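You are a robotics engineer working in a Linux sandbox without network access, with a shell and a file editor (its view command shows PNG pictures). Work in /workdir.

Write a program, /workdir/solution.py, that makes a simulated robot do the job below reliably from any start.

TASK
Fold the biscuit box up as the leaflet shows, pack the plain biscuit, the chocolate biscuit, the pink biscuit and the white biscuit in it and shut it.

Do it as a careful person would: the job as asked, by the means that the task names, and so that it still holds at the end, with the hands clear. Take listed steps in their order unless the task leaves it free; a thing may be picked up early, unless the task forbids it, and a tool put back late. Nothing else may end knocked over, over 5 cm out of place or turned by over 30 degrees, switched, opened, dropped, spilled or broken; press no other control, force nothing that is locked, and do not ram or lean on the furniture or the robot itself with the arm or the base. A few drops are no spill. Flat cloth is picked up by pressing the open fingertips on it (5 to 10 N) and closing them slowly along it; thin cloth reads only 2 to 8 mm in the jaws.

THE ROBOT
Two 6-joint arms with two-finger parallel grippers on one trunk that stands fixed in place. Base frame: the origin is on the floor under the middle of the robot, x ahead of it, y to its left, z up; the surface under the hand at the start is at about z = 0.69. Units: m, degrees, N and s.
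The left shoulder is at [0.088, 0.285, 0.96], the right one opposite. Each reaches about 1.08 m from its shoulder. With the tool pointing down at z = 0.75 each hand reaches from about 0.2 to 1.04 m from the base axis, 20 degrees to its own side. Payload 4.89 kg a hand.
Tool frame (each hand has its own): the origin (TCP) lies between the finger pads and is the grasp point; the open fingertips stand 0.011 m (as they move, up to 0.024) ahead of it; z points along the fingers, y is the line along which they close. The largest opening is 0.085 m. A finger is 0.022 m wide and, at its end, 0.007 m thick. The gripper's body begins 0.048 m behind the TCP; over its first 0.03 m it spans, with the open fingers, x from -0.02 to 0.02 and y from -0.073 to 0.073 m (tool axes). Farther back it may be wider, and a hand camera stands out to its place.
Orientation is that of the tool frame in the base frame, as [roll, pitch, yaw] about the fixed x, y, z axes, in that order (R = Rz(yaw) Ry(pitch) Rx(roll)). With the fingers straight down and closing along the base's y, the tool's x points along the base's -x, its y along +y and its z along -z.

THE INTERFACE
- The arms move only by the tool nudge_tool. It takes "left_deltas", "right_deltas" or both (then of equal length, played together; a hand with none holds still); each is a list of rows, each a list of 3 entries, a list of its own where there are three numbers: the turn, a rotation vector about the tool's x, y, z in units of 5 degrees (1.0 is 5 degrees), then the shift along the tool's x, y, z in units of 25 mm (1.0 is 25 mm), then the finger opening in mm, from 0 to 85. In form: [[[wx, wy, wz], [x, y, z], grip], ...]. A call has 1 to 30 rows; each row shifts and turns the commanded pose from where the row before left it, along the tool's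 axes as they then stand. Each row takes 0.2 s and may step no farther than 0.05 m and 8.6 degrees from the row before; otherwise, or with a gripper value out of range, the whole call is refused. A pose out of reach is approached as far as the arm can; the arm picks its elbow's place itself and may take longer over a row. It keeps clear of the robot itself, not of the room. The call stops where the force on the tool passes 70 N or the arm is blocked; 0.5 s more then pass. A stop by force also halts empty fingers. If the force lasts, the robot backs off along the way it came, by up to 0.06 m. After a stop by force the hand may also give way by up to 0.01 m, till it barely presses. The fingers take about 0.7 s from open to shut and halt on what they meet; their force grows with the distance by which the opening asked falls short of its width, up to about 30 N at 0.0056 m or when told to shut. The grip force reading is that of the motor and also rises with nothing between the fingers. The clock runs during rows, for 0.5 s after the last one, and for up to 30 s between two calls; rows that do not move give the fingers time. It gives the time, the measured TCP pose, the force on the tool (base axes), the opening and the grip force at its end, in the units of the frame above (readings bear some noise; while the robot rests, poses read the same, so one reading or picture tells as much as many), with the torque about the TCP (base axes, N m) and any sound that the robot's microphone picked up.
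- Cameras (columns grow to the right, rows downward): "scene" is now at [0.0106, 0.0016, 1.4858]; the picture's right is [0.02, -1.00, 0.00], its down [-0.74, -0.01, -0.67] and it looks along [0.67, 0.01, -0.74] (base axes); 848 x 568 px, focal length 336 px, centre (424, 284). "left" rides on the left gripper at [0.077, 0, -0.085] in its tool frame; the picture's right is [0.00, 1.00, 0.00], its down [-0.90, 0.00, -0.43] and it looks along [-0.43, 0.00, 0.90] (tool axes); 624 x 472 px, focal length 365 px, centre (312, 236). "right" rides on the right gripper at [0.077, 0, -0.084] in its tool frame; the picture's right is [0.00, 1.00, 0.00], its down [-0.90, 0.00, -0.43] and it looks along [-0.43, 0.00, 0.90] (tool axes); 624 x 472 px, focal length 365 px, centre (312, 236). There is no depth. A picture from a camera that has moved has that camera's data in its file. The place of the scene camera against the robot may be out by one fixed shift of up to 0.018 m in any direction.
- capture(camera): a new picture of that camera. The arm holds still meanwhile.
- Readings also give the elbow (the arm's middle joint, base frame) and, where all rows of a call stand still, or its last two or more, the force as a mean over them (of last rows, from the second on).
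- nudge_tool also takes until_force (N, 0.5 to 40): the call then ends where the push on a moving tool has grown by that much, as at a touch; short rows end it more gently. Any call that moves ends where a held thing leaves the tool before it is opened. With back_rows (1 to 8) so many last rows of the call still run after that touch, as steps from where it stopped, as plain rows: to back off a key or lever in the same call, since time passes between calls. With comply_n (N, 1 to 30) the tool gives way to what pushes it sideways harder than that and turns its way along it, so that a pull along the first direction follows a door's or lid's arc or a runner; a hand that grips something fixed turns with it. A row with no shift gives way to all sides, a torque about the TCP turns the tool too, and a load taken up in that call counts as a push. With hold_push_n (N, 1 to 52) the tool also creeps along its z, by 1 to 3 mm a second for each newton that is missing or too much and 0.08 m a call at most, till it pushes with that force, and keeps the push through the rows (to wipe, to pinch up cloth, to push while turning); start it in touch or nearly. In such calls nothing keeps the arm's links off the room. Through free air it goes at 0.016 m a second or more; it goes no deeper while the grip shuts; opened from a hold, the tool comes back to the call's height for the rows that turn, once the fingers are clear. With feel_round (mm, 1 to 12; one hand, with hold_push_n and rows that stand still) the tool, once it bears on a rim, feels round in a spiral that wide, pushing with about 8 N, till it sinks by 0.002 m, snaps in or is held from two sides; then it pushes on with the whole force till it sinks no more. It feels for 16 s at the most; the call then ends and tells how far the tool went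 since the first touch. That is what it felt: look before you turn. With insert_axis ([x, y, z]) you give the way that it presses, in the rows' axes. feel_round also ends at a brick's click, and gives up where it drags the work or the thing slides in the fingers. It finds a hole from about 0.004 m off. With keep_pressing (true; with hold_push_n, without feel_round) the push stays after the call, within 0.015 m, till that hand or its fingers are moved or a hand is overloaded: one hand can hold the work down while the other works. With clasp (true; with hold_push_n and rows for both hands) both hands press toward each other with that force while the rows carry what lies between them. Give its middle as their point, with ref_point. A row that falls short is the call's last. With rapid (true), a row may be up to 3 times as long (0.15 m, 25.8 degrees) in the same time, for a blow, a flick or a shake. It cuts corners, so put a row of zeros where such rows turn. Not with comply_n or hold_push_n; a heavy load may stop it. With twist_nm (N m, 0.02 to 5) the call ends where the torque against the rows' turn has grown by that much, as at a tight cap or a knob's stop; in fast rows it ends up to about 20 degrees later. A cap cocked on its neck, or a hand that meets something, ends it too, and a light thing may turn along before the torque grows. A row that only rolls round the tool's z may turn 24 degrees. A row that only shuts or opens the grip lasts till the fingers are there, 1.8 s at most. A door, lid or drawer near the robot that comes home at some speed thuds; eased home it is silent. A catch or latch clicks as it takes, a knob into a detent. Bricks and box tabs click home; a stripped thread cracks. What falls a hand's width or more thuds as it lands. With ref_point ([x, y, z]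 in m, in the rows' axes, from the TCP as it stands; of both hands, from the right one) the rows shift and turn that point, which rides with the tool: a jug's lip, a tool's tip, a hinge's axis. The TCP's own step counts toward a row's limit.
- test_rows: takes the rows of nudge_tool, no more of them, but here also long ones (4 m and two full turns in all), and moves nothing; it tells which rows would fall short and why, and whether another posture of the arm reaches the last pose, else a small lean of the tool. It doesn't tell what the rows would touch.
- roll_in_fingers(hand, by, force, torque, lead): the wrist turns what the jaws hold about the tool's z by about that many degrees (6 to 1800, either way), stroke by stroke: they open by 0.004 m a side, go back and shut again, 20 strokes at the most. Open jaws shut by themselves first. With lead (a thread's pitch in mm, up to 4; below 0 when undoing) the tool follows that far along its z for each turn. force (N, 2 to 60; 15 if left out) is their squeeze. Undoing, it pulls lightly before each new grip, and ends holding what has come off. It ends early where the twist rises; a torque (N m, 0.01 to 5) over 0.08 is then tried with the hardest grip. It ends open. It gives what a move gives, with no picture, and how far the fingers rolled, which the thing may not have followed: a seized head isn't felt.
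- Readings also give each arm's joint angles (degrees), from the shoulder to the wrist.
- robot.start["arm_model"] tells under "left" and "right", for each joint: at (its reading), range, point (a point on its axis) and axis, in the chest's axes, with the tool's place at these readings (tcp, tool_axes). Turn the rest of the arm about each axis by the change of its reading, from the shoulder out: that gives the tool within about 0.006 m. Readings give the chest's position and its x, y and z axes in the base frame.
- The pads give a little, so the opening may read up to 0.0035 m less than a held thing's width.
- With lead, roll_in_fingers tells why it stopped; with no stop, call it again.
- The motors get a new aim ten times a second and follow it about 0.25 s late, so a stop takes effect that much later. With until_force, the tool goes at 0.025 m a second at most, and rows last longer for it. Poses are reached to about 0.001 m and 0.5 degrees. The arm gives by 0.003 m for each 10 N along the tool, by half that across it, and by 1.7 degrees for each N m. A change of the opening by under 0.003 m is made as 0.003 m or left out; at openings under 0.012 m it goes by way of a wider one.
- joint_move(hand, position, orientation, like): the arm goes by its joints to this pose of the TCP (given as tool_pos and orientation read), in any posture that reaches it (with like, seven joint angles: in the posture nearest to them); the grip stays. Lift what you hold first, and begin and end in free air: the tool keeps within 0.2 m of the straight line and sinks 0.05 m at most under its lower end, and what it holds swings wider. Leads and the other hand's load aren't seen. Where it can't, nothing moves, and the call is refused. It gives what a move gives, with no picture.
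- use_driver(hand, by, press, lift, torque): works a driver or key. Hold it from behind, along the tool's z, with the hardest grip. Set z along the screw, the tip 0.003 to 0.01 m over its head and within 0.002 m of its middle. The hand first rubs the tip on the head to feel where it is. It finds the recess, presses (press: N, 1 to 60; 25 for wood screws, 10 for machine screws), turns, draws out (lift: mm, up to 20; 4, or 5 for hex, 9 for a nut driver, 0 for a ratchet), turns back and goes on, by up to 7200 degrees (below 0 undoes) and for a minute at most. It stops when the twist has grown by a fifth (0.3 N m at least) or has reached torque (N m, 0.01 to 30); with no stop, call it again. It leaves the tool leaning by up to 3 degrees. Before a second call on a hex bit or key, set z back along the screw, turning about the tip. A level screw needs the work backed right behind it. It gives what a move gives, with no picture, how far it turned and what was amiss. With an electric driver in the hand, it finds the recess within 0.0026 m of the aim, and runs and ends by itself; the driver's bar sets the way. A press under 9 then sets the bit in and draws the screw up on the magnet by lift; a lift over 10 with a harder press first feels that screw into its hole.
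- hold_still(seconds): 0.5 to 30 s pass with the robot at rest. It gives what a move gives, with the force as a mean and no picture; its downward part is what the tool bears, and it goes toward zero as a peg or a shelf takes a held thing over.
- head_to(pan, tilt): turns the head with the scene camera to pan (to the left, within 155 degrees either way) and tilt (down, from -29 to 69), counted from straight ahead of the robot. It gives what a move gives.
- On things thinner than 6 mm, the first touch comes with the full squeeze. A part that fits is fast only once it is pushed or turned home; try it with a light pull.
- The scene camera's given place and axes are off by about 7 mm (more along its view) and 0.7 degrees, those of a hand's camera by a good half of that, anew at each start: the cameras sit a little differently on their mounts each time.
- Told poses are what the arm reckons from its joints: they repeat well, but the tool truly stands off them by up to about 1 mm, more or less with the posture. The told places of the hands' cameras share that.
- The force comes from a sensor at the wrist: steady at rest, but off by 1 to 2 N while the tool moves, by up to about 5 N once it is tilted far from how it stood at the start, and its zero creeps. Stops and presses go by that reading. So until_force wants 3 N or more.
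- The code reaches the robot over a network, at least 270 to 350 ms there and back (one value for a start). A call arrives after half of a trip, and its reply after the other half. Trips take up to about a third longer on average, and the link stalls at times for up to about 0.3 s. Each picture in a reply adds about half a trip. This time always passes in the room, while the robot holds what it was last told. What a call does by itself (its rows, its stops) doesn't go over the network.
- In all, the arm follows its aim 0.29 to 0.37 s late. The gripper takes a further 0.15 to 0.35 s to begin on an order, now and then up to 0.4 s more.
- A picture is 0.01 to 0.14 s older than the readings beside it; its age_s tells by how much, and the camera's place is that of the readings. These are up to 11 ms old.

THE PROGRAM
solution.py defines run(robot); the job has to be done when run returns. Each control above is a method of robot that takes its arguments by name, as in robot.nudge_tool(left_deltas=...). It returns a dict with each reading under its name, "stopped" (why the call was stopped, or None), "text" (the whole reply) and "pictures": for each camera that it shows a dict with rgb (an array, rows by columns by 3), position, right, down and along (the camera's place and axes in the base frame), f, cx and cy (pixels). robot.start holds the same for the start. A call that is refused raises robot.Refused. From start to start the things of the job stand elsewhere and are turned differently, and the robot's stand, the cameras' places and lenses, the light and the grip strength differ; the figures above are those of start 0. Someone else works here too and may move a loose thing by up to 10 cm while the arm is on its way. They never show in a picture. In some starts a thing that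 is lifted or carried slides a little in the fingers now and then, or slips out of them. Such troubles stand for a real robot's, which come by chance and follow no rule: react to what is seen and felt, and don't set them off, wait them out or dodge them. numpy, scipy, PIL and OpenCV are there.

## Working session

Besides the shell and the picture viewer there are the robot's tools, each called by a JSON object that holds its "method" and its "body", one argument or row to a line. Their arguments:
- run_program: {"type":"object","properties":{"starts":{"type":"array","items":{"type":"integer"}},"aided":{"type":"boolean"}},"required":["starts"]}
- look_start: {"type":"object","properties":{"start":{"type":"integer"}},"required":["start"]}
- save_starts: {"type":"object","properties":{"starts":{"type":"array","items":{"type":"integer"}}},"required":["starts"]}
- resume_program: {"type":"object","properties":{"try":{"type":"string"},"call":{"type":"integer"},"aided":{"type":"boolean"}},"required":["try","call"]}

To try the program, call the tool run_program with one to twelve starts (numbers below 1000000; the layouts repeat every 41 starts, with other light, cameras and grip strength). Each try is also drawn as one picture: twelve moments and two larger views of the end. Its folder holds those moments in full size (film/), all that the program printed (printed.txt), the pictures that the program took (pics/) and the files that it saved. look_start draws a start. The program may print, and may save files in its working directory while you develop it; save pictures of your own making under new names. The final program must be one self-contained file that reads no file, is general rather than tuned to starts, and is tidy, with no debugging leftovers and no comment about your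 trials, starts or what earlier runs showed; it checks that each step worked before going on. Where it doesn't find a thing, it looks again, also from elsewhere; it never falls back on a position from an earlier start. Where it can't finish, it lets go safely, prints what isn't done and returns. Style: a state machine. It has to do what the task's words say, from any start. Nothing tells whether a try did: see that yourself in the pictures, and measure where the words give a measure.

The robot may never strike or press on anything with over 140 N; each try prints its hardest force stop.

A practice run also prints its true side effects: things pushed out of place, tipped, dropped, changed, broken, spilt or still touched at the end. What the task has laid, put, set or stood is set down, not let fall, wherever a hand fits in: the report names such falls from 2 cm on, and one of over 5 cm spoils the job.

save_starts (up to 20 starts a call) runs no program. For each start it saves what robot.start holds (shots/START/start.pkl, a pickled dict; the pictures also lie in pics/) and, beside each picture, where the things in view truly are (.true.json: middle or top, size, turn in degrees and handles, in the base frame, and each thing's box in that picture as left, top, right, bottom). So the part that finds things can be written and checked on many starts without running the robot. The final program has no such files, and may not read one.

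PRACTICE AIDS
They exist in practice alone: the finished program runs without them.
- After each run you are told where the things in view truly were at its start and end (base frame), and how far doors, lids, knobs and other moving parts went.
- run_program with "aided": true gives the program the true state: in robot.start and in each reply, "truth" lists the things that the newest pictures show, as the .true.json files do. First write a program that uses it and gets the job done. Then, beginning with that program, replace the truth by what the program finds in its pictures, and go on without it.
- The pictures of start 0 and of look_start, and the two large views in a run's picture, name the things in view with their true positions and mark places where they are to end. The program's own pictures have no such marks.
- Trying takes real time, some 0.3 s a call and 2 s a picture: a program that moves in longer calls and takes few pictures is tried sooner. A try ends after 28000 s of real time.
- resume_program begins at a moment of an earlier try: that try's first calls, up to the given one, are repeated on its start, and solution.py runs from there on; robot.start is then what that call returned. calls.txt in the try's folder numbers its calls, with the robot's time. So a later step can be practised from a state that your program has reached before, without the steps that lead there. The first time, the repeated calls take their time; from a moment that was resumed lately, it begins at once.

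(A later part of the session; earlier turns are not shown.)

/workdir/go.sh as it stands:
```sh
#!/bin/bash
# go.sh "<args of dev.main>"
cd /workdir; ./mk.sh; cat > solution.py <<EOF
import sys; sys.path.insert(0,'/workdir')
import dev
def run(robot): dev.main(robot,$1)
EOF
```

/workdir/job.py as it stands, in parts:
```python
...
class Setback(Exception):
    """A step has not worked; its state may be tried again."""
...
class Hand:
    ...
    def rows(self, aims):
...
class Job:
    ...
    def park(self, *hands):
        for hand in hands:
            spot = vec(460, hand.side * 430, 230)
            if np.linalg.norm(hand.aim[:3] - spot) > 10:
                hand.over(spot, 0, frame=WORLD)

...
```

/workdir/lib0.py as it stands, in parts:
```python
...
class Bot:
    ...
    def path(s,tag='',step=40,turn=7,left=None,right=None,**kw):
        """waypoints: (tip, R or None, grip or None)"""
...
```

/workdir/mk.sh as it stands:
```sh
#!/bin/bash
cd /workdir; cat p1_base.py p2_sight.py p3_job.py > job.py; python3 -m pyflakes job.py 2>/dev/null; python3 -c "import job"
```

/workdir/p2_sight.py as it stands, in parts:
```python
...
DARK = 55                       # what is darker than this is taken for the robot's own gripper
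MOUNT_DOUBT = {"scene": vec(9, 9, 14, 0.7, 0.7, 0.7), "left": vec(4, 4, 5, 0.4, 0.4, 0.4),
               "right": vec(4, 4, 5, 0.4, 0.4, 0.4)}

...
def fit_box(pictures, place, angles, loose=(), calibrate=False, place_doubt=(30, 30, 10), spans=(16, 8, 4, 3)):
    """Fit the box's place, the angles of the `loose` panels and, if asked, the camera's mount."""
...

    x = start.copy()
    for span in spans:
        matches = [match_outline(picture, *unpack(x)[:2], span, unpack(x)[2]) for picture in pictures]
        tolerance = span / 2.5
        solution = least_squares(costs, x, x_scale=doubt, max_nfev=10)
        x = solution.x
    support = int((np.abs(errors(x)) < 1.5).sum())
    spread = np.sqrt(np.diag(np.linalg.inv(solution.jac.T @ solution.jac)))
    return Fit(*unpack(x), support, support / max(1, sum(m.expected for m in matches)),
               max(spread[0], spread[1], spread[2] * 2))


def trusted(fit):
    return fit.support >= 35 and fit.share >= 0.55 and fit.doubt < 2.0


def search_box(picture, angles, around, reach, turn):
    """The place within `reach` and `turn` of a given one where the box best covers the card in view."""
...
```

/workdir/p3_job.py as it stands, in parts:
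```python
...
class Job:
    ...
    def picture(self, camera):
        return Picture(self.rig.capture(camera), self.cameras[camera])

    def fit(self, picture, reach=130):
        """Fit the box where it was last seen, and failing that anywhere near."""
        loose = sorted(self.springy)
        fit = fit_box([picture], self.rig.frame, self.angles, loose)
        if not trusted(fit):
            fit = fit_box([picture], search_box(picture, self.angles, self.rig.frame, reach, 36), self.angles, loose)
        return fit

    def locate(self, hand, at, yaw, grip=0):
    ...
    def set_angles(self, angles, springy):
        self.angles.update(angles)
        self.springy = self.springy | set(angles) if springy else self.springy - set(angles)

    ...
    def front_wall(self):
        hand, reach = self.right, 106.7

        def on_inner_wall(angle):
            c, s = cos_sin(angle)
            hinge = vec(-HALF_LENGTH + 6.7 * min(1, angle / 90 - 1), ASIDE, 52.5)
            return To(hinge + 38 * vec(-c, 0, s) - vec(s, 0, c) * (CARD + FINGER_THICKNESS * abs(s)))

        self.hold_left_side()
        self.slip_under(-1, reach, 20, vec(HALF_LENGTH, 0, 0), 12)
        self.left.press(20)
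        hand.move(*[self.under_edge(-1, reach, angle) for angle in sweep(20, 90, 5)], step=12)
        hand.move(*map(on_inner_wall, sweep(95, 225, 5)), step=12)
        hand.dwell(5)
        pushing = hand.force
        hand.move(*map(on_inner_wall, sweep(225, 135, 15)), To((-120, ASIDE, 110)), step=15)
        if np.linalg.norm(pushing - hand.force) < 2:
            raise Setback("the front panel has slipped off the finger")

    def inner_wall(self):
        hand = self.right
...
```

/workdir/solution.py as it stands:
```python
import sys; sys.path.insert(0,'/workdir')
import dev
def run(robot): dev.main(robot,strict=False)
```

```bash
cd /workdir; tail -8 runs/050_start66/log.txt | cut -c1-200; grep "^==" runs/050_start66/log.txt | cut -c1-170; grep "fit " runs/050_start66/log.txt | awk '{print $2,$4,$5,$6,$7}' | tr '\n' ';' | cut -c1-2500; ls runs/050_start66/pics | tail -4
```

```text
#431 shut:1282 R(2.2,-20.0,110.7) F(0.2,-0.8,-0.6) w0.0  
#432 park:817 L(-558.9,-161.2,228.5) F(-0.1,-0.2,0.7) w0.0  
#433 park:817 L(-558.7,-162.4,229.6) F(0.1,0.1,0.7) w0.0  
#434 locate:746 R(60.3,0.5,170.2) F(-0.0,-0.9,-0.7) w0.0  
#435 locate:747 right  
   fit right err (-0.4,2.0,-0.5) 148 0.91 0.4 back wall=87 lid=90 
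#436 park:817 R(304.0,-161.1,228.8) F(-0.0,0.5,-0.9) w0.0  
== END 436 t=1148 RS=89 RF=91 RB=88 LS=90 LF=90 LB=90 BW=88 IW=90 WT=89 FW=90 LID=91 FL=88 LW=93 RW=92
== SURVEY after call 0 t=0 
== RIGHT_SIDE after call 9 t=24 
== ALIGN after call 42 t=115 RS=81 RF=-3 RB=-3
== LEFT_SIDE after call 58 t=155 RS=81 RF=-3 RB=-3
== EARS after call 89 t=242 RS=81 RF=-3 RB=-3 LS=82 LF=-1 LB=-1
== FRONT_WALL after call 145 t=431 RS=82 RF=86 RB=88 LS=82 LF=88 LB=90
== INNER_WALL after call 162 t=488 RS=82 RF=86 RB=88 LS=90 LF=88 LB=90 BW=1 IW=14 WT=57 FW=52
== TURN after call 184 t=535 RS=89 RF=91 RB=88 LS=90 LF=90 LB=90 BW=1 IW=90 WT=89 FW=90
== BACK_WALL after call 196 t=570 RS=89 RF=91 RB=88 LS=90 LF=90 LB=90 BW=1 IW=90 WT=89 FW=90
== WINGS after call 217 t=632 RS=89 RF=91 RB=88 LS=90 LF=90 LB=90 BW=-0 IW=90 WT=89 FW=90 LID=-0 FL=3
== FLAP after call 288 t=819 RS=89 RF=91 RB=88 LS=90 LF=90 LB=90 BW=2 IW=90 WT=89 FW=90 LID=-0 FL=3 LW=93 RW=92
== PACK after call 318 t=894 RS=89 RF=91 RB=88 LS=90 LF=90 LB=90 BW=2 IW=90 WT=89 FW=90 LID=-0 FL=56 LW=93 RW=92
== SHUT after call 402 t=1061 RS=89 RF=91 RB=88 LS=90 LF=90 LB=90 BW=2 IW=90 WT=89 FW=90 LID=-0 FL=56 LW=93 RW=92
== END 436 t=1148 RS=89 RF=91 RB=88 LS=90 LF=90 LB=90 BW=88 IW=90 WT=89 FW=90 LID=91 FL=88 LW=93 RW=92
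scene (2.7,-1.0,-0.4) 322 1.00 12.4;right (3.4,0.9,-0.2) 180 0.99 0.2;right (-0.6,1.7,-0.3) 524 0.98 0.6;scene (-0.6,1.7,-0.3) 322 1.00 0.5;right (-0.6,1.8,-0.3) 181 1.00 0.2;right (-0.3,2.4,-0.4) 146 0.96 0.2;right (-0.8,1.3,-0.2) 163 0.98 0.3;right (0.1,1.6,0.1) 164 0.98 0.3;left (-2.7,-0.9,0.2) 139 0.90 0.3;left (0.2,-0.5,0.4) 453 0.94 0.6;right (0.2,1.8,0.1) 162 0.97 0.3;left (0.3,-1.7,0.4) 138 0.98 0.3;right (0.1,0.9,-0.2) 139 0.92 0.4;left (0.1,-1.5,0.1) 183 0.96 0.3;right (0.0,2.0,-0.3) 161 0.95 0.3;right (-0.9,2.7,-0.4) 175 0.93 0.3;right (0.8,1.0,-0.2) 181 0.99 0.3;right (-0.6,1.9,-0.4) 166 0.99 0.3;left (0.1,-0.3,0.7) 164 1.00 0.3;left (0.1,-1.1,0.4) 153 0.91 0.2;right (-0.6,0.7,0.4) 212 0.96 0.2;right (-0.9,1.1,0.4) 227 0.98 0.3;right (-0.9,0.6,0.4) 146 0.93 0.4;right (-0.6,1.3,0.0) 222 0.97 0.3;right (-0.6,0.8,-0.1) 132 0.94 0.4;right (0.2,1.3,-0.1) 240 0.95 0.4;right (-0.6,0.6,-0.1) 163 0.92 0.4;right (-0.3,0.8,0.0) 222 0.97 0.4;left (-0.3,-1.3,0.4) 109 0.91 0.3;right (-0.6,0.5,0.1) 157 0.99 0.9;left (-0.2,-1.2,0.3) 116 0.89 0.3;right (-0.6,0.4,0.1) 151 1.00 0.9;left (-0.2,-1.1,0.4) 117 0.92 0.3;right (-0.6,0.2,0.1) 139 1.00 0.9;left (-0.3,-0.8,0.5) 110 0.94 0.3;right (-0.5,1.3,0.2) 154 0.99 0.9;left (-0.4,-0.7,0.6) 119 0.86 0.3;left (-0.2,-0.8,0.5) 153 0.84 0.2;right (-0.5,0.8,0.2) 156 0.99 0.9;right (-0.4,2.0,-0.5) 148 0.91 0.4;
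466_right.json
466_right.png
492_right.json
492_right.png
```

```bash
cd /workdir; python3 - <<'EOF'
import re
s=open('p2_sight.py').read()
s=s.replace('''MOUNT_DOUBT = {"scene": vec(9, 9, 14, 0.7, 0.7, 0.7), "left": vec(4, 4, 5, 0.4, 0.4, 0.4),
               "right": vec(4, 4, 5, 0.4, 0.4, 0.4)}''','''MOUNT_DOUBT = {"scene": vec(9, 9, 14, 0.7, 0.7, 0.7), "left": vec(4, 4, 7, 0.4, 0.4, 0.4),
               "right": vec(4, 4, 7, 0.4, 0.4, 0.4)}''')
s=s.replace('''    spread = np.sqrt(np.diag(np.linalg.inv(solution.jac.T @ solution.jac)))
''','''    slopes = solution.jac[:, :3 + len(loose)]
    spread = np.sqrt(np.diag(np.linalg.inv(slopes.T @ slopes)))
''')
open('p2_sight.py','w').write(s)
s=open('p3_job.py').read()
s=s.replace('''        loose = sorted(self.springy)
        fit = fit_box([picture], self.rig.frame, self.angles, loose)
        if not trusted(fit):
            fit = fit_box([picture], search_box(picture, self.angles, self.rig.frame, reach, 36), self.angles, loose)
        return fit
''','''        def fit_from(place):
            return fit_box([picture], place, self.angles, sorted(self.springy), calibrate=not picture.camera.mount.any())

        fit = fit_from(self.rig.frame)
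        return fit if trusted(fit) else fit_from(search_box(picture, self.angles, self.rig.frame, reach, 36))
''')
s=s.replace('''            raise Setback("the front panel has slipped off the finger")
''','''            raise Setback("the front panel has slipped off the finger")
        self.set_angles({"front wall": 52, "wall top": 57, "inner wall": 14}, springy=True)
''')
open('p3_job.py','w').write(s)
EOF
./go.sh "strict=False"
```

```text
(no output)
```

{"method": "run_program", "body": {
  "starts": [73,55,74,52],
  "aided": true
}}

```text
start 73: the program ran to its end; ended at 649 s after 222 calls; force stops 0; side effects: none; picture: runs/051_start73/film.png
truly, at the start (base frame, m): biscuit box middle [0.755, -0.25, 0.691], turned -101.0 degrees; plain biscuit middle [0.732, -0.041, 0.708], turned -50.0 degrees; biscuit box inside top [0.756, -0.25, 0.693], turned -101.0 degrees; chocolate biscuit middle [0.795, 0.016, 0.708], turned 0.0 degrees; pink biscuit middle [0.673, 0.031, 0.708], turned 50.0 degrees; white biscuit middle [0.736, 0.087, 0.708], turned 100.0 degrees; biscuit box inner wall middle [0.598, -0.22, 0.691], turned to -0.0 degrees (shut 90.0, open 0.0); biscuit box wall top middle [0.626, -0.225, 0.691], turned to -0.0 degrees (shut 90.0, open 0.0); biscuit box right front ear middle [0.633, -0.341, 0.691], turned to -0.0 degrees (shut 90.0, open 0.0); biscuit box front wall middle [0.654, -0.231, 0.691], turned to -0.0 degrees (shut 90.0, open 0.0); biscuit box right side middle [0.733, -0.36, 0.691], turned to -0.0 degrees (shut 90.0, open 0.0); biscuit box left front ear middle [0.675, -0.121, 0.691], turned to -0.0 degrees (shut 90.0, open 0.0); biscuit tray middle [0.734, 0.023, 0.694], turned 40.0 degrees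; biscuit box left side middle [0.776, -0.14, 0.691], turned to -0.0 degrees (shut 90.0, open 0.0); biscuit box right back ear middle [0.833, -0.379, 0.691], turned to 0.0 degrees (shut 90.0, open 0.0); biscuit box back wall middle [0.855, -0.269, 0.691], turned to -0.0 degrees (shut 90.0, open 0.0)
truly, at the end (base frame, m): biscuit box middle [0.64, -0.309, 0.692], turned -89.0 degrees; plain biscuit middle [0.732, -0.04, 0.708], turned -50.0 degrees; biscuit box inside top [0.642, -0.309, 0.693], turned -89.0 degrees; chocolate biscuit middle [0.795, 0.017, 0.708], turned 0.0 degrees; pink biscuit middle [0.673, 0.032, 0.708], turned 50.0 degrees; white biscuit middle [0.736, 0.088, 0.708], turned 100.0 degrees; biscuit box inner wall middle [0.48, -0.311, 0.691], turned to -0.0 degrees (shut 90.0, open 0.0); biscuit box wall top middle [0.509, -0.311, 0.691], turned to -0.0 degrees (shut 90.0, open 0.0); biscuit box right front ear middle [0.567, -0.372, 0.722], turned to 87.2 degrees (shut 90.0, open 0.0); biscuit box front wall middle [0.538, -0.311, 0.691], turned to -0.1 degrees (shut 90.0, open 0.0); biscuit box left front ear middle [0.565, -0.249, 0.721], turned to 88.2 degrees (shut 90.0, open 0.0); biscuit box right side middle [0.642, -0.4, 0.717], turned to 80.3 degrees (shut 90.0, open 0.0); biscuit box left side middle [0.639, -0.218, 0.717], turned to 81.3 degrees (shut 90.0, open 0.0); biscuit box right back ear middle [0.715, -0.37, 0.721], turned to 88.5 degrees (shut 90.0, open 0.0); biscuit box left back ear middle [0.713, -0.245, 0.721], turned to 89.3 degrees (shut 90.0, open 0.0); biscuit box back wall middle [0.742, -0.307, 0.692], turned to -0.0 degrees (shut 90.0, open 0.0)
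truly, parts that move: biscuit box inner wall turns from 90 (shut) to 0 (open) degrees: -0 at the start, -0 to -0 on the way, -0 at the end; biscuit box wall top turns from 90 (shut) to 0 (open) degrees: -0 at the start, -0 to -0 on the way, -0 at the end; biscuit box right front ear turns from 90 (shut) to 0 (open) degrees: -0 at the start, -2.5 to 146.4 on the way, 87.2 at the end; biscuit box front wall turns from 90 (shut) to 0 (open) degrees: -0 at the start, -0.1 to -0 on the way, -0.1 at the end; biscuit box right side turns from 90 (shut) to 0 (open) degrees: -0 at the start, -0 to 135.6 on the way, 80.3 at the end; biscuit box left front ear turns from 90 (shut) to 0 (open) degrees: -0 at the start, -3.1 to 148 on the way, 88.2 at the end; biscuit box left side turns from 90 (shut) to 0 (open) degrees: -0 at the start, -0 to 136 on the way, 81.3 at the end; biscuit box right back ear turns from 90 (shut) to 0 (open) degrees: 0 at the start, -2.5 to 148.7 on the way, 88.5 at the end
Setback while folding the ears in: the left hand cannot reach a pose
Setback while folding the front wall up: the right hand cannot reach a pose
While withdrawing: the right hand cannot reach a pose
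Setback while folding the front wall up: the right hand cannot reach a pose
While withdrawing: the right hand cannot reach a pose
Setback while folding the front wall up: the right hand cannot reach a pose
While withdrawing: the right hand cannot reach a pose
Setback while folding the front wall up: the right hand cannot reach a pose
While withdrawing: the right hand cannot reach a pose
Setback while folding the front wall up: the right hand cannot reach a pose
While withdrawing: the right hand cannot reach a pose
Not done: folding the front wall up; rolling the inner wall over into its slots; turning the box; folding the back wall up; folding the lid's wings in; folding the lid's flap in; packing the biscuits; shutting the lid

start 55: the program ran to its end; ended at 646 s after 223 calls; force stops 0; side effects: none; picture: runs/051_start55/film.png
truly, at the start (base frame, m): biscuit box middle [0.61, -0.225, 0.691], turned -106.0 degrees; plain biscuit middle [0.776, 0.057, 0.708], turned 81.0 degrees; biscuit box inside top [0.612, -0.226, 0.693], turned -106.0 degrees; chocolate biscuit middle [0.691, 0.068, 0.708], turned 131.0 degrees; pink biscuit middle [0.76, -0.035, 0.708], turned -179.0 degrees; white biscuit middle [0.676, -0.023, 0.708], turned -129.0 degrees; biscuit box right front ear middle [0.481, -0.305, 0.691], turned to -0.0 degrees (shut 90.0, open 0.0); biscuit box right side middle [0.579, -0.333, 0.691], turned to 0.0 degrees (shut 90.0, open 0.0); biscuit box front wall middle [0.512, -0.197, 0.691], turned to -0.0 degrees (shut 90.0, open 0.0); biscuit box wall top middle [0.484, -0.189, 0.691], turned to -0.0 degrees (shut 90.0, open 0.0); biscuit box inner wall middle [0.457, -0.181, 0.691], turned to -0.0 degrees (shut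 90.0, open 0.0); biscuit box right back ear middle [0.677, -0.361, 0.691], turned to 0.0 degrees (shut 90.0, open 0.0); biscuit box back wall middle [0.708, -0.253, 0.691], turned to -0.0 degrees (shut 90.0, open 0.0); biscuit box left front ear middle [0.542, -0.089, 0.691], turned to -0.0 degrees (shut 90.0, open 0.0); biscuit tray middle [0.726, 0.017, 0.694], turned 171.0 degrees; biscuit box left side middle [0.641, -0.117, 0.691], turned to -0.0 degrees (shut 90.0, open 0.0)
truly, at the end (base frame, m): biscuit box middle [0.6, -0.278, 0.692], turned -98.0 degrees; plain biscuit middle [0.776, 0.057, 0.708], turned 81.0 degrees; biscuit box inside top [0.601, -0.278, 0.693], turned -98.0 degrees; chocolate biscuit middle [0.691, 0.068, 0.708], turned 131.0 degrees; pink biscuit middle [0.76, -0.035, 0.708], turned -179.0 degrees; white biscuit middle [0.676, -0.023, 0.708], turned -129.0 degrees; biscuit box inner wall middle [0.442, -0.255, 0.691], turned to -0.0 degrees (shut 90.0, open 0.0); biscuit box wall top middle [0.47, -0.259, 0.692], turned to -0.0 degrees (shut 90.0, open 0.0); biscuit box right front ear middle [0.518, -0.328, 0.721], turned to 88.5 degrees (shut 90.0, open 0.0); biscuit box front wall middle [0.498, -0.263, 0.692], turned to -0.0 degrees (shut 90.0, open 0.0); biscuit box left front ear middle [0.534, -0.207, 0.721], turned to 86.9 degrees (shut 90.0, open 0.0); biscuit box right side middle [0.587, -0.368, 0.717], turned to 81.2 degrees (shut 90.0, open 0.0); biscuit box left side middle [0.613, -0.189, 0.717], turned to 82.1 degrees (shut 90.0, open 0.0); biscuit box right back ear middle [0.664, -0.35, 0.721], turned to 88.6 degrees (shut 90.0, open 0.0); biscuit box left back ear middle [0.681, -0.228, 0.721], turned to 89.2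 degrees (shut 90.0, open 0.0); biscuit box back wall middle [0.701, -0.293, 0.691], turned to 0.0 degrees (shut 90.0, open 0.0)
truly, parts that move: biscuit box right front ear turns from 90 (shut) to 0 (open) degrees: -0 at the start, -4.9 to 148.7 on the way, 88.5 at the end; biscuit box right side turns from 90 (shut) to 0 (open) degrees: 0 at the start, 0 to 137 on the way, 81.2 at the end; biscuit box front wall turns from 90 (shut) to 0 (open) degrees: -0 at the start, -0 to -0 on the way, -0 at the end; biscuit box wall top turns from 90 (shut) to 0 (open) degrees: -0 at the start, -0 to -0 on the way, -0 at the end; biscuit box inner wall turns from 90 (shut) to 0 (open) degrees: -0 at the start, -0 to -0 on the way, -0 at the end; biscuit box right back ear turns from 90 (shut) to 0 (open) degrees: 0 at the start, -4.9 to 148.6 on the way, 88.6 at the end; biscuit box back wall turns from 90 (shut) to 0 (open) degrees: -0 at the start, -0.1 to -0 on the way, 0 at the end; biscuit box left front ear turns from 90 (shut) to 0 (open) degrees: -0 at the start, -5.7 to 146 on the way, 86.9 at the end
Setback while folding the front wall up: the right hand cannot reach a pose
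While withdrawing: the right hand cannot reach a pose
Setback while folding the front wall up: the right hand cannot reach a pose
While withdrawing: the right hand cannot reach a pose
Setback while folding the front wall up: the right hand cannot reach a pose
While withdrawing: the right hand cannot reach a pose
Setback while folding the front wall up: the right hand cannot reach a pose
While withdrawing: the right hand cannot reach a pose
Setback while folding the front wall up: the right hand cannot reach a pose
While withdrawing: the right hand cannot reach a pose
Not done: folding the front wall up; rolling the inner wall over into its slots; turning the box; folding the back wall up; folding the lid's wings in; folding the lid's flap in; packing the biscuits; shutting the lid

start 74: the program ran to its end; ended at 1118 s after 434 calls; force stops 0; side effects: none; picture: runs/051_start74/film.png
truly, at the start (base frame, m): biscuit box middle [0.743, -0.051, 0.691], turned -124.0 degrees; plain biscuit middle [0.626, 0.229, 0.708], turned -134.0 degrees; biscuit box inside top [0.744, -0.052, 0.693], turned -124.0 degrees; chocolate biscuit middle [0.688, 0.171, 0.708], turned -84.0 degrees; pink biscuit middle [0.692, 0.294, 0.708], turned -34.0 degrees; white biscuit middle [0.754, 0.236, 0.708], turned 16.0 degrees; biscuit box right front ear middle [0.595, -0.086, 0.691], turned to -0.0 degrees (shut 90.0, open 0.0); biscuit box right side middle [0.679, -0.144, 0.691], turned to -0.0 degrees (shut 90.0, open 0.0); biscuit box right back ear middle [0.764, -0.201, 0.691], turned to 0.0 degrees (shut 90.0, open 0.0); biscuit box front wall middle [0.658, 0.007, 0.691], turned to -0.0 degrees (shut 90.0, open 0.0); biscuit box wall top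 middle [0.634, 0.023, 0.691], turned to -0.0 degrees (shut 90.0, open 0.0); biscuit box inner wall middle [0.611, 0.039, 0.691], turned to -0.0 degrees (shut 90.0, open 0.0); biscuit box back wall middle [0.827, -0.109, 0.691], turned to -0.0 degrees (shut 90.0, open 0.0); biscuit box right lid wing middle [0.853, -0.249, 0.691], turned to 0.0 degrees (shut 90.0, open 0.0); biscuit tray middle [0.69, 0.232, 0.694], turned -45.0 degrees; biscuit box left front ear middle [0.721, 0.099, 0.691], turned to -0.0 degrees (shut 90.0, open 0.0)
truly, at the end (base frame, m): biscuit box middle [0.631, -0.074, 0.691], turned -180.0 degrees; plain biscuit middle [0.668, -0.105, 0.707], turned -143.0 degrees; biscuit box inside top [0.631, -0.076, 0.693], turned -180.0 degrees; chocolate biscuit middle [0.596, -0.047, 0.707], turned -93.0 degrees; pink biscuit middle [0.597, -0.107, 0.707], turned -43.0 degrees; white biscuit middle [0.666, -0.047, 0.707], turned 8.0 degrees; biscuit box right back ear middle [0.573, -0.148, 0.717], turned to 89.4 degrees (shut 90.0, open 0.0); biscuit tray middle [0.687, 0.234, 0.694], turned -46.0 degrees; biscuit box back wall middle [0.631, -0.152, 0.717], turned to 87.5 degrees (shut 90.0, open 0.0); biscuit box right lid wing middle [0.549, -0.078, 0.724], turned to 91.1 degrees (shut 90.0, open 0.0); biscuit box left back ear middle [0.69, -0.147, 0.717], turned to 89.4 degrees (shut 90.0, open 0.0); biscuit box right side middle [0.544, -0.074, 0.717], turned to 89.2 degrees (shut 90.0, open 0.0); biscuit box lid middle [0.631, -0.081, 0.744], turned to 91.7 degrees (shut 90.0, open 0.0)
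truly, parts that move: biscuit box right front ear turns from 90 (shut) to 0 (open) degrees: -0 at the start, -5.1 to 150.7 on the way, 89.6 at the end; biscuit box right side turns from 90 (shut) to 0 (open) degrees: -0 at the start, -0 to 137.1 on the way, 89.2 at the end; biscuit box right back ear turns from 90 (shut) to 0 (open) degrees: 0 at the start, -5.1 to 146 on the way, 89.4 at the end; biscuit box front wall turns from 90 (shut) to 0 (open) degrees: -0 at the start, -0 to 90.6 on the way, 89.4 at the end; biscuit box wall top turns from 90 (shut) to 0 (open) degrees: -0 at the start, -0 to 97.7 on the way, 88.5 at the end; biscuit box inner wall turns from 90 (shut) to 0 (open) degrees: -0 at the start, -0 to 108.5 on the way, 90.7 at the end; biscuit box back wall turns from 90 (shut) to 0 (open) degrees: -0 at the start, -0.5 to 89.4 on the way, 87.5 at the end; biscuit box right lid wing turns from 90 (shut) to 0 (open) degrees: 0 at the start, 0 to 153.1 on the way, 91.1 at the end
The biscuits are packed and the box is shut.

start 52: the program ran to its end; ended at 641 s after 219 calls; force stops 0; side effects: none; picture: runs/051_start52/film.png
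truly, at the start (base frame, m): biscuit box middle [0.731, -0.271, 0.691], turned -95.0 degrees; plain biscuit middle [0.593, 0.03, 0.708], turned -134.0 degrees; biscuit box inside top [0.733, -0.271, 0.693], turned -95.0 degrees; chocolate biscuit middle [0.655, -0.028, 0.708], turned -84.0 degrees; pink biscuit middle [0.658, 0.096, 0.708], turned -34.0 degrees; white biscuit middle [0.721, 0.038, 0.708], turned 16.0 degrees; biscuit box right side middle [0.722, -0.383, 0.691], turned to -0.0 degrees (shut 90.0, open 0.0); biscuit box right back ear middle [0.823, -0.391, 0.691], turned to 0.0 degrees (shut 90.0, open 0.0); biscuit box right front ear middle [0.62, -0.374, 0.691], turned to -0.0 degrees (shut 90.0, open 0.0); biscuit box back wall middle [0.833, -0.28, 0.691], turned to -0.0 degrees (shut 90.0, open 0.0); biscuit box front wall middle [0.63, -0.262, 0.691], turned to -0.0 degrees (shut 90.0, open 0.0); biscuit box wall top middle [0.601, -0.26, 0.691], turned to -0.0 degrees (shut 90.0, open 0.0); biscuit box inner wall middle [0.572, -0.257, 0.691], turned to -0.0 degrees (shut 90.0, open 0.0); biscuit box left side middle [0.741, -0.159, 0.691], turned to -0.0 degrees (shut 90.0, open 0.0); biscuit box right lid wing middle [0.924, -0.389, 0.691], turned to 0.0 degrees (shut 90.0, open 0.0); biscuit box lid middle [0.93, -0.288, 0.691], turned to 0.0 degrees (shut 90.0, open 0.0)
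truly, at the end (base frame, m): biscuit box middle [0.631, -0.304, 0.692], turned -91.0 degrees; plain biscuit middle [0.593, 0.03, 0.708], turned -134.0 degrees; biscuit box inside top [0.632, -0.304, 0.693], turned -91.0 degrees; chocolate biscuit middle [0.655, -0.028, 0.708], turned -84.0 degrees; pink biscuit middle [0.658, 0.096, 0.708], turned -34.0 degrees; white biscuit middle [0.721, 0.038, 0.708], turned 16.0 degrees; biscuit box inner wall middle [0.471, -0.302, 0.692], turned to -0.0 degrees (shut 90.0, open 0.0); biscuit box wall top middle [0.499, -0.302, 0.691], turned to 0.0 degrees (shut 90.0, open 0.0); biscuit box right front ear middle [0.555, -0.365, 0.722], turned to 87.5 degrees (shut 90.0, open 0.0); biscuit box front wall middle [0.528, -0.303, 0.692], turned to -0.0 degrees (shut 90.0, open 0.0); biscuit box left front ear middle [0.558, -0.241, 0.721], turned to 89.4 degrees (shut 90.0, open 0.0); biscuit box right side middle [0.629, -0.395, 0.717], turned to 80.2 degrees (shut 90.0, open 0.0); biscuit box left side middle [0.632, -0.213, 0.717], turned to 81.4 degrees (shut 90.0, open 0.0); biscuit box right back ear middle [0.703, -0.367, 0.721], turned to 89.3 degrees (shut 90.0, open 0.0); biscuit box left back ear middle [0.704, -0.242, 0.721], turned to 90.0 degrees (shut 90.0, open 0.0); biscuit box back wall middle [0.733, -0.305, 0.691], turned to 0.0 degrees (shut 90.0, open 0.0)
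truly, parts that move: biscuit box right side turns from 90 (shut) to 0 (open) degrees: -0 at the start, -0 to 135.5 on the way, 80.2 at the end; biscuit box right back ear turns from 90 (shut) to 0 (open) degrees: 0 at the start, -2.2 to 150 on the way, 89.3 at the end; biscuit box right front ear turns from 90 (shut) to 0 (open) degrees: -0 at the start, -2.2 to 147 on the way, 87.5 at the end; biscuit box back wall turns from 90 (shut) to 0 (open) degrees: -0 at the start, -0.6 to -0 on the way, 0 at the end; biscuit box front wall turns from 90 (shut) to 0 (open) degrees: -0 at the start, -0 to 0.3 on the way, -0 at the end; biscuit box wall top turns from 90 (shut) to 0 (open) degrees: -0 at the start, -0 to -0 on the way, 0 at the end; biscuit box inner wall turns from 90 (shut) to 0 (open) degrees: -0 at the start, -0 to -0 on the way, -0 at the end; biscuit box left side turns from 90 (shut) to 0 (open) degrees: -0 at the start, -0 to 136.2 on the way, 81.4 at the end
Setback while folding the front wall up: the right hand cannot reach a pose
While withdrawing: the right hand cannot reach a pose
Setback while folding the front wall up: the right hand cannot reach a pose
While withdrawing: the right hand cannot reach a pose
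Setback while folding the front wall up: the right hand cannot reach a pose
While withdrawing: the right hand cannot reach a pose
Setback while folding the front wall up: the right hand cannot reach a pose
While withdrawing: the right hand cannot reach a pose
Setback while folding the front wall up: the right hand cannot reach a pose
While withdrawing: the right hand cannot reach a pose
Not done: folding the front wall up; rolling the inner wall over into its slots; turning the box; folding the back wall up; folding the lid's wings in; folding the lid's flap in; packing the biscuits; shutting the lid
```

```bash
cd /workdir; for s in 73 55 52; do echo "### $s"; grep -B3 -m2 -A2 "SETBACK" runs/051_start$s/log.txt | cut -c1-420; done; cat kin.py | head -70; cat w/replay.py
```

```text
### 73
#112 ears:1016 R(-2.9,-15.2,7.2) F(0.5,-0.2,-0.6) w0.0 box(643,-293,1,-1,0) 
#113 ears:1016 R(-12.6,-41.9,70.4) F(0.1,0.1,-1.4) w0.0  
#114 park:818 L(96.8,73.1,219.6) F(0.0,-0.2,0.6) w40.5 g0.0  left hand out of reach, approached as far as the arm can: row 5 (row 5: joint 3 at its end (1 is at the shoulder); short by 0.011 m and 0.0 degrees) 
!! SETBACK the left hand cannot reach a pose
#115 withdraw:826 R(-21.9,-68.2,134.4) F(0.0,0.0,-1.5) w0.0  
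#116 park:818 R(-184.5,-137.5,230.5) F(0.3,-0.3,-0.1) w0.0  
--
#156 locate_held:776 right  
   fit right err (-0.9,-0.1,0.4) 151 0.92 0.3 left back ear=87 left front ear=88 left side=90 right back ear=88 right front ear=88 right side=81 
#157 slip_under:1038 R(-195.5,-35.8,107.8) F(0.3,1.7,-2.2) w0.0  right hand out of reach, approached as far as the arm can: row 6 (row 6: the arm would meet the robot's body; short by 0.003 m and 1.0 degrees) 
!! SETBACK the right hand cannot reach a pose
#158 withdraw:826 R(-196.5,-35.4,108.4) F(0.4,2.0,-2.3) w0.0  right hand out of reach, approached as far as the arm can: row 1 (row 1: the arm would meet the robot's body; short by 0.009 m and 0.0 degrees) 
#159 withdraw:826 L(26.7,87.0,16.3) F(0.2,-0.3,0.6) w10.8 box(640,-295,2,0,0) LS=82 
### 55
#156 locate_held:776 right  
   fit right err (0.2,0.9,0.2) 169 0.98 0.3 left back ear=89 left front ear=88 left side=91 right back ear=88 right front ear=88 right side=82 
#157 slip_under:1038 R(-198.8,-33.8,106.8) F(0.7,0.6,0.4) w0.0  right hand out of reach, approached as far as the arm can: row 7 (row 7: the arm would meet the robot's body; short by 0.024 m and 6.0 degrees) 
!! SETBACK the right hand cannot reach a pose
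#158 withdraw:826 R(-199.8,-33.8,109.0) F(0.6,0.9,0.2) w0.0  right hand out of reach, approached as far as the arm can: row 1 (row 1: the arm would meet the robot's body; short by 0.008 m and 0.0 degrees) 
#159 withdraw:826 L(26.8,85.9,15.7) F(-0.3,0.5,0.7) w10.8 box(601,-270,2,-10,0) LS=83 
--
#171 locate_held:776 right  
   fit right err (1.1,0.8,0.6) 128 0.97 0.3 left back ear=89 left front ear=88 left side=90 right back ear=88 right front ear=88 right side=81 
#172 slip_under:1038 R(-196.9,-35.1,108.7) F(1.1,1.3,0.1) w0.0  right hand out of reach, approached as far as the arm can: row 6 (row 6: the arm would meet the robot's body; short by 0.003 m and 1.0 degrees) 
!! SETBACK the right hand cannot reach a pose
#173 withdraw:826 R(-196.7,-35.1,108.3) F(1.0,0.8,0.2) w0.0  right hand out of reach, approached as far as the arm can: row 1 (row 1: the arm would meet the robot's body; short by 0.01 m and 0.0 degrees) 
#174 withdraw:826 L(26.9,85.3,15.7) F(-0.2,0.2,0.4) w10.8 LS=85 
### 52
#156 locate_held:776 right  
   fit right err (-0.6,-0.2,-0.1) 118 0.90 0.3 left back ear=89 left front ear=88 left side=91 right back ear=88 right front ear=88 right side=81 
#157 slip_under:1038 R(-193.3,-36.9,109.7) F(-0.0,0.9,-1.4) w0.0  right hand out of reach, approached as far as the arm can: row 6 (row 6: the arm would meet the robot's body; short by 0.008 m and 2.0 degrees) 
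!! SETBACK the right hand cannot reach a pose
#158 withdraw:826 R(-196.3,-36.9,114.7) F(-0.0,0.7,-1.0) w0.0  right hand out of reach, approached as far as the arm can: row 1 (row 1: the arm would meet the robot's body; short by 0.004 m and 0.0 degrees) 
#159 withdraw:826 L(27.6,87.5,15.8) F(-0.3,0.4,0.3) w10.9 LS=85 
--
#170 locate_held:776 right  
   fit right err (-0.3,-1.0,-0.4) 137 0.86 0.3 left back ear=89 left front ear=88 left side=91 right back ear=88 right front ear=88 right side=81 
#171 slip_under:1038 R(-191.6,-36.3,109.3) F(0.2,0.5,-1.4) w0.0  right hand out of reach, approached as far as the arm can: row 6 (row 6: the arm would meet the robot's body; short by 0.008 m and 2.0 degrees) 
!! SETBACK the right hand cannot reach a pose
#172 withdraw:826 R(-192.1,-36.2,110.1) F(0.1,0.6,-1.1) w0.0  right hand out of reach, approached as far as the arm can: row 1 (row 1: the arm would meet the robot's body; short by 0.009 m and 0.0 degrees) 
#173 withdraw:826 L(26.3,87.5,15.6) F(-0.5,0.5,-0.1) w10.9 LS=84 
import numpy as np, pickle
from scipy.spatial.transform import Rotation as Rot
M=pickle.load(open('/workdir/shots/3/start.pkl','rb'))['arm_model']
IDX=[0,1,3,4,5,6]
def rod(a,t):
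    K=np.array([[0,-a[2],a[1]],[a[2],0,-a[0]],[-a[1],a[0],0]]); return np.eye(3)+np.sin(t)*K+(1-np.cos(t))*K@K
class Arm:
    def __init__(s,h):
        m=M[h]; s.q0=np.radians(m['at'])[IDX]; s.P=np.array(m['point'])[IDX]+[0,0,.96]; s.A=np.array(m['axis'])[IDX]; s.A/=np.linalg.norm(s.A,axis=1)[:,None]
        s.rng=np.array(m['range'])[IDX]; s.tcp=np.array(m['tcp'])+[0,0,.96]; s.R=Rot.from_matrix(np.array(m['tool_axes']).T).as_matrix()
    def fk(s,q):
        R=np.eye(3); t=np.zeros(3); P=[];A=[]
        for p,a,d in zip(s.P,s.A,q-s.q0):
            p1=R@p+t; a1=R@a; P.append(p1);A.append(a1); Q=rod(a1,d); R=Q@R; t=Q@(t-p1)+p1
        return R@s.tcp+t,R@s.R,np.array(P),np.array(A)
    def ik(s,p,R,q=None):
        q=(s.q0 if q is None else q).copy(); p0,R0,_,_=s.fk(q)
        rv=Rot.from_matrix(R@R0.T).as_rotvec()
        for k in list(np.linspace(0,1,8)[1:])+[1]*12:
            x,Q,P,A=s.fk(q); e=np.r_[p0+(p-p0)*k-x,Rot.from_matrix(Rot.from_rotvec(rv*k).as_matrix()@R0@Q.T).as_rotvec()*.3]
            if k==1 and np.linalg.norm(e)<2e-4: break
            J=np.vstack([np.cross(A,x-P).T,A.T*.3]); q+=np.clip(np.linalg.solve(J.T@J+1e-4*np.eye(6),J.T@e),-.5,.5)
            q[2]=max(q[2],0.02)
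        return q,np.linalg.norm(e)
    def caps(s,q):
        x,R,P,A=s.fk(q); inw=(P[4]-P[3]); inw/=np.linalg.norm(inw); z=R[:,2]
        w2=P[4]+A[4]*((P[5]-P[4])@A[4])
        return [(P[1],P[2]+inw*.13,.06),(P[2],P[3],.045),(P[3],P[4]+inw*.05,.045),(P[4],w2+(w2-P[4])*.5,.045),(w2-z*.05,x-z*.09,.042),(x-z*.09,x-z*.05,.04),(x-z*.09+R[:,0]*.07,x-z*.1+R[:,0]*.07,.025),(x-z*.05,x+z*.015,.012)]
def segd(a,b,c,d):
    t=np.linspace(0,1,12)[:,None]; X=a+(b-a)*t; Y=c+(d-c)*t
    return np.linalg.norm(X[:,None]-Y[None],axis=2).min()
ARMS={h:Arm(h) for h in('left','right')}
def gap(ql,qr):
    return min(segd(a,b,c,d)-r-s for a,b,r in ARMS['left'].caps(ql) for c,d,s in ARMS['right'].caps(qr))
DOWN=np.diag([-1.,1.,-1.])
def rot(ax,d): return Rot.from_euler(ax,d,degrees=True).as_matrix()
def ori(yaw,lean=0,roll=0): return rot('z',yaw)@rot('y',-lean)@rot('x',roll)@DOWN
def solve(h,c,psi,tip,R):
    B=rot('z',psi); R=B@R; p=np.r_[c,.69]+B@np.array(tip,float)/1000-R[:,2]*.024
    q,e=ARMS[h].ik(p,R); d=np.degrees(q)
    m=np.minimum(d-ARMS[h].rng[:,0],ARMS[h].rng[:,1]-d)
    return q,(-99 if e>1e-3 else m.min()),m.argmin()
def table(poses,cs,psi):
    print(' '*14,*[f'{c[0]:.2f},{c[1]:.2f}   ' for c in cs])
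    for name,L,Rr in poses:
        out=[]
        for c in cs:
            ql,ml,jl=solve('left',c,psi,*L); qr,mr,jr=solve('right',c,psi,*Rr)
            out.append(f'{ml:3.0f}/{mr:3.0f} g{gap(ql,qr)*1000:4.0f} ')
        print(f'{name:14s}',*out)
if __name__=='__main__':
    print('refusal gap',gap(np.radians([45.6,50.6,84.6,145.9,100.3,-46.1]),np.radians([0.6,70.2,27.1,97.2,89.8,1.6])))
    hl=((0,10,3),ori(-90,20)); hr=((0,-10,3),ori(90,20)); hs=((10,86.5,16),ori(0,-25))
    P1=[('sideR',hl,((0,-58,35),ori(90))),('sideL',((0,58,35),ori(-90)),hr),('sideL0',((0,157,0),ori(-90)),hr),('earRF',hl,((-55,-75,30),ori(0))),('earRB',hl,((55,-75,30),ori(0))),('earLF',((-55,75,30),ori(0)),hr),('earLB',((113,140,30),ori(0)),hr),
     ('a0',hs,((-215,0,10),ori(90))),('a1',hs,((-35,0,40),ori(90))),('b0',hs,((-120,0,95),ori(90,0,-50))),('b1',hs,((-55,0,50),ori(90,0,-50)))]
    cs=[(.58,-.12),(.58,-.2),(.58,-.3),(.66,-.12),(.66,-.3),(.72,-.12),(.72,-.33),(.77,-.33)]
    table(P1,cs,0)
    hd=((145,0,3),ori(0,30))
    P2=[('raise',((-73,0,22),ori(90)),((58,0,220),ori(90))),('under',((-73,0,22),ori(90)),((335,0,70),ori(90))),('wingL0',hd,((235,160,0),ori(-90))),('wingL',hd,((235,60,17),ori(-90))),('wingR',hd,((235,-60,17),ori(90))),('wingR0',hd,((235,-160,0),ori(90))),('flap',hd,((275,0,30),ori(0))),
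     ('horn40',((-74,45,54),ori(0,40)),((-15,-40,103),ori(40))),('horn0',((-74,45,54),ori(0,0)),((-24,-40,80),ori(40)))]
    cs=[(.62,-.05),(.62,-.15),(.62,-.25),(.68,-.1),(.68,-.25),(.75,-.05),(.75,-.15),(.75,-.25)]
    table(P2,cs,-90)

def geom(h):
    a=ARMS[h]; x,R,P,A=a.fk(a.q0); n=A[1]; z=R[:,2]
    w5=P[4]+A[4]*((P[5]-P[4])@A[4]); d6=(x-w5)@z
    inp=lambda v:v-n*(v@n)
    return dict(base=P[0],d4=(w5-P[0])@n,d6=d6,d5=(w5-P[3])@A[4],sgn=np.sign(np.cross(n,z)@A[4]),L=np.linalg.norm(inp(P[2]-P[1]))+np.linalg.norm(inp(P[3]-P[2])),
      sh=P[1][2],ns=np.sign(np.cross([0,0,1],np.r_[(w5-P[0])[:2],0])@n))
G={h:geom(h) for h in ARMS}
import sys; sys.path.insert(0,'/workdir')
from kin import *
import job as J
run,ref=sys.argv[1],int(sys.argv[2])
P=pickle.load(open(f'runs/{run}/poses.pkl','rb')); S=pickle.load(open('w/stations.pkl','rb'))
REF=[J.Place(*p) for p in S[ref][:3]]
def q_of(h,aim):
    R=J.attitude(*aim[3:6]); p=(aim[:3]+J.COUNTER-R[:,2]*J.tips_ahead(aim[6]))/1000
    a=ARMS[h]; m=reach(h,p,R)
    if m<3: return None,m,99
    q,e=a.ik(p,R); d=np.degrees(q); j=np.minimum(d-a.rng[:,0],a.rng[:,1]-d)[:5]
    return (q if e<1e-3 else None),m,j.min()
keep=[];last=None
for st,wh,fr,aims in P[1:]:
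    key=np.r_[aims[0][:6],aims[1][:6]]
    if last is None or np.abs(key-last).max()>12: keep.append((st,wh,J.Place(*fr),aims)); last=key
bad={}
for s in (map(int,sys.argv[3:]) if len(sys.argv)>3 else range(40)):
    T=[J.Place(*p) for p in S[s][:3]]
    for st,wh,fr,aims in keep:
        if wh.split(':')[0] in('pick','seek_biscuit'): continue
        k=int(np.argmin([fr.apart(r)[0]+3*fr.apart(r)[1] for r in REF])); Q=[]; loc=[]
        for i,(h,aim) in enumerate(zip(('left','right'),aims)):
            aim=aim.copy(); l=np.r_[fr.from_world(aim[:3]),aim[3]-fr.heading,aim[4:6]]; l=h[0]+'('+','.join('%.0f'%(5*round(x/5)) for x in l)+')'; loc.append(l)
            if np.linalg.norm(aim[:3]-(460,(430,-430)[i],230))>20 and aim[2]<260:
                aim[:3]=T[k].to_world(fr.from_world(aim[:3])); aim[3]+=T[k].heading-fr.heading
            q,m,j=q_of(h,aim); Q.append(q)
            if m<8: bad.setdefault(f'reach {st} {l}',{})[s]=m
            if j<3: bad.setdefault(f'joint {st} {l}',{})[s]=j
        if Q[0] is not None and Q[1] is not None:
            g=gaps(*Q); arm=[x for x in g if not(x[1] in NAMES[4:] and x[2] in NAMES[4:])][0]
            if arm[0]<32: bad.setdefault(f'gap {st} {arm[1]}-{arm[2]} {loc[0]} {loc[1]}',{})[s]=arm[0]
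for k,v in bad.items(): print(k,len(v),'ref',round(v.get(ref,99)),' '.join(f'{s}:{m:.0f}' for s,m in sorted(v.items(),key=lambda x:x[1])[:4]))
```

```bash
cd /workdir; cat > w/probe1.py <<'EOF'
import sys,re; sys.path.insert(0,'/workdir')
import numpy as np, job as J, pickle
def run(robot):
    job=J.Job(robot); job.park(job.right,job.left); out=open('log.txt','w')
    h=job.right
    def ok(tip,yaw,lean,roll,grip=0):
        aims=[np.r_[600,-300,200,yaw,0,0,grip],np.r_[tip[0]+120,tip[1],tip[2],yaw,lean,roll,grip],np.r_[tip,yaw,lean,roll,grip]]
        t=robot.test_rows(right_deltas=h.rows(aims))['text']
        return t
    print(ok((600,-300,100),90,0,-35),file=out); print(ok((400,-320,100),90,0,-35),file=out)
    for yaw in (75,90,105):
      for z,roll in ((100,-35),(60,-35),(20,-35),(105,-55),(70,-55),(20,-20),(100,0)):
        row=[]
        for y in (-140,-200,-260,-320,-380):
            t=ok((250,y,z),yaw,0,roll)
            m=re.search(r'row 3: ([^;]*); short by ([\d.]+) m',t)
            lo,hi=250,620; why=''
            for k in range(6):
                mid=(lo+hi)/2; t=ok((mid,y,z),yaw,0,roll)
                if 'short' in t: lo=mid; why='B' if 'body' in t else 'J' if 'joint' in t else 'S' if 'itself' in t else '?'
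                else: hi=mid
            row.append(f'{hi:.0f}{why}')
        print(yaw,z,roll,*row,file=out,flush=True)
EOF
cp w/probe1.py solution.py
```

```text
(no output)
```

{"method": "run_program", "body": {
  "starts": [3]
}}

```text
start 3: the program ran to its end; ended at 287 s after 739 calls; force stops 0; side effects: none; picture: runs/052_start3/film.png
truly, at the start (base frame, m): biscuit box middle [0.664, -0.13, 0.691], turned -90.0 degrees; plain biscuit middle [0.713, 0.172, 0.708], turned 33.0 degrees; biscuit box inside top [0.666, -0.13, 0.693], turned -90.0 degrees; chocolate biscuit middle [0.664, 0.242, 0.708], turned 83.0 degrees; pink biscuit middle [0.635, 0.121, 0.708], turned 133.0 degrees; white biscuit middle [0.586, 0.191, 0.708], turned -177.0 degrees; biscuit tray middle [0.65, 0.182, 0.694], turned 123.0 degrees; box leaflet middle [0.93, 0.237, 0.823], turned -93.0 degrees; biscuit box right side middle [0.664, -0.242, 0.691], turned to -0.0 degrees (shut 90.0, open 0.0); biscuit box right front ear middle [0.562, -0.242, 0.691], turned to -0.0 degrees (shut 90.0, open 0.0); biscuit box front wall middle [0.562, -0.13, 0.691], turned to -0.0 degrees (shut 90.0, open 0.0); biscuit box wall top middle [0.533, -0.13, 0.691], turned to -0.0 degrees (shut 90.0, open 0.0); biscuit box inner wall middle [0.505, -0.13, 0.691], turned to -0.0 degrees (shut 90.0, open 0.0); biscuit box right back ear middle [0.766, -0.242, 0.691], turned to 0.0 degrees (shut 90.0, open 0.0); biscuit box back wall middle [0.767, -0.13, 0.691], turned to -0.0 degrees (shut 90.0, open 0.0); biscuit box left side middle [0.664, -0.018, 0.691], turned to -0.0 degrees (shut 90.0, open 0.0)
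truly, at the end (base frame, m): biscuit box middle [0.664, -0.13, 0.691], turned -90.0 degrees; plain biscuit middle [0.713, 0.172, 0.708], turned 33.0 degrees; biscuit box inside top [0.666, -0.13, 0.693], turned -90.0 degrees; chocolate biscuit middle [0.664, 0.242, 0.708], turned 83.0 degrees; pink biscuit middle [0.635, 0.121, 0.708], turned 133.0 degrees; white biscuit middle [0.586, 0.191, 0.708], turned -177.0 degrees; biscuit box right front ear middle [0.562, -0.242, 0.691], turned to -0.0 degrees (shut 90.0, open 0.0); biscuit box right side middle [0.664, -0.242, 0.691], turned to -0.0 degrees (shut 90.0, open 0.0); biscuit box inner wall middle [0.505, -0.13, 0.691], turned to -0.0 degrees (shut 90.0, open 0.0); biscuit box wall top middle [0.533, -0.13, 0.691], turned to -0.0 degrees (shut 90.0, open 0.0); biscuit tray middle [0.65, 0.182, 0.694], turned 123.0 degrees; biscuit box front wall middle [0.562, -0.13, 0.691], turned to -0.0 degrees (shut 90.0, open 0.0); biscuit box right back ear middle [0.766, -0.242, 0.691], turned to 0.0 degrees (shut 90.0, open 0.0)
truly, parts that move: biscuit box right side turns from 90 (shut) to 0 (open) degrees: -0 at the start, -0 to -0 on the way, -0 at the end; biscuit box right front ear turns from 90 (shut) to 0 (open) degrees: -0 at the start, -0 to -0 on the way, -0 at the end; biscuit box front wall turns from 90 (shut) to 0 (open) degrees: -0 at the start, -0 to -0 on the way, -0 at the end; biscuit box wall top turns from 90 (shut) to 0 (open) degrees: -0 at the start, -0 to -0 on the way, -0 at the end; biscuit box inner wall turns from 90 (shut) to 0 (open) degrees: -0 at the start, -0 to -0 on the way, -0 at the end; biscuit box right back ear turns from 90 (shut) to 0 (open) degrees: 0 at the start,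 0 to 0 on the way, 0 at the end; biscuit box back wall turns from 90 (shut) to 0 (open) degrees: -0 at the start, -0 to -0 on the way, -0 at the end; biscuit box left side turns from 90 (shut) to 0 (open) degrees: -0 at the start, -0 to -0 on the way, -0 at the end
```

```bash
cd /workdir; cut -c1-330 runs/052_start3/log.txt; sed -n 70,200p kin.py
```

```text
every row is in reach
right hand would fall short: row 3 (row 3: the arm would meet the robot's body; short by 0.059 m and 0.0 degrees; another posture of the arm reaches the last pose)
75 100 -35 256 308B 389B 435B 458B
75 60 -35 267B 296B 383B 429B 452B
75 20 -35 267B 314B 395B 447B 475B
75 105 -55 273B 273B 412B 475B 510B
75 70 -55 470B 475B 481B 481B 516B
75 20 -20 256 285B 354B 395B 412B
75 100 0 256 256 262B 296B 314B
90 100 -35 256 366B 423B 458B 475B
90 60 -35 267B 354B 418B 452B 470B
90 20 -35 273B 377B 435B 475B 487B
90 105 -55 273B 412B 475B 516B 533B
90 70 -55 487B 487B 493B 522B 539B
90 20 -20 256 319B 371B 406B 423B
90 100 0 256 256 262B 296B 314B
105 100 -35 325B 400B 447B 470B 481B
105 60 -35 308B 395B 441B 464B 475B
105 20 -35 342B 412B 458B 481B 487B
105 105 -55 395B 464B 510B 528B 533B
105 70 -55 481B 481B 516B 533B 551B
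105 20 -20 256 337B 389B 412B 429B
105 100 0 256 256 262B 296B 314B
G={h:geom(h) for h in ARMS}
def reach(h,p,R):
    """mm of reach that are left"""
    g=G[h]; z=R[:,2]; w5=p-z*g['d6']; d=(w5-g['base'])[:2]; r=np.linalg.norm(d)
    t=np.arctan2(d[1],d[0])-np.arcsin(np.clip(g['ns']*g['d4']/r,-1,1)); n=g['ns']*np.array([-np.sin(t),np.cos(t),0])
    a5=np.cross(n,z); a5*=g['sgn']/np.linalg.norm(a5); w4=w5-a5*g['d5']; v=w4-np.r_[g['base'][:2],g['sh']]; v-=n*(v@n)
    return (g['L']-np.linalg.norm(v))*1000
NAMES='upper fore wrist1 wrist2 tool palm cam fingers'.split()
def gaps(ql,qr):
    return sorted((round((segd(a,b,c,d)-r-s)*1000),NAMES[i],NAMES[j]) for i,(a,b,r) in enumerate(ARMS['left'].caps(ql)) for j,(c,d,s) in enumerate(ARMS['right'].caps(qr)))
```

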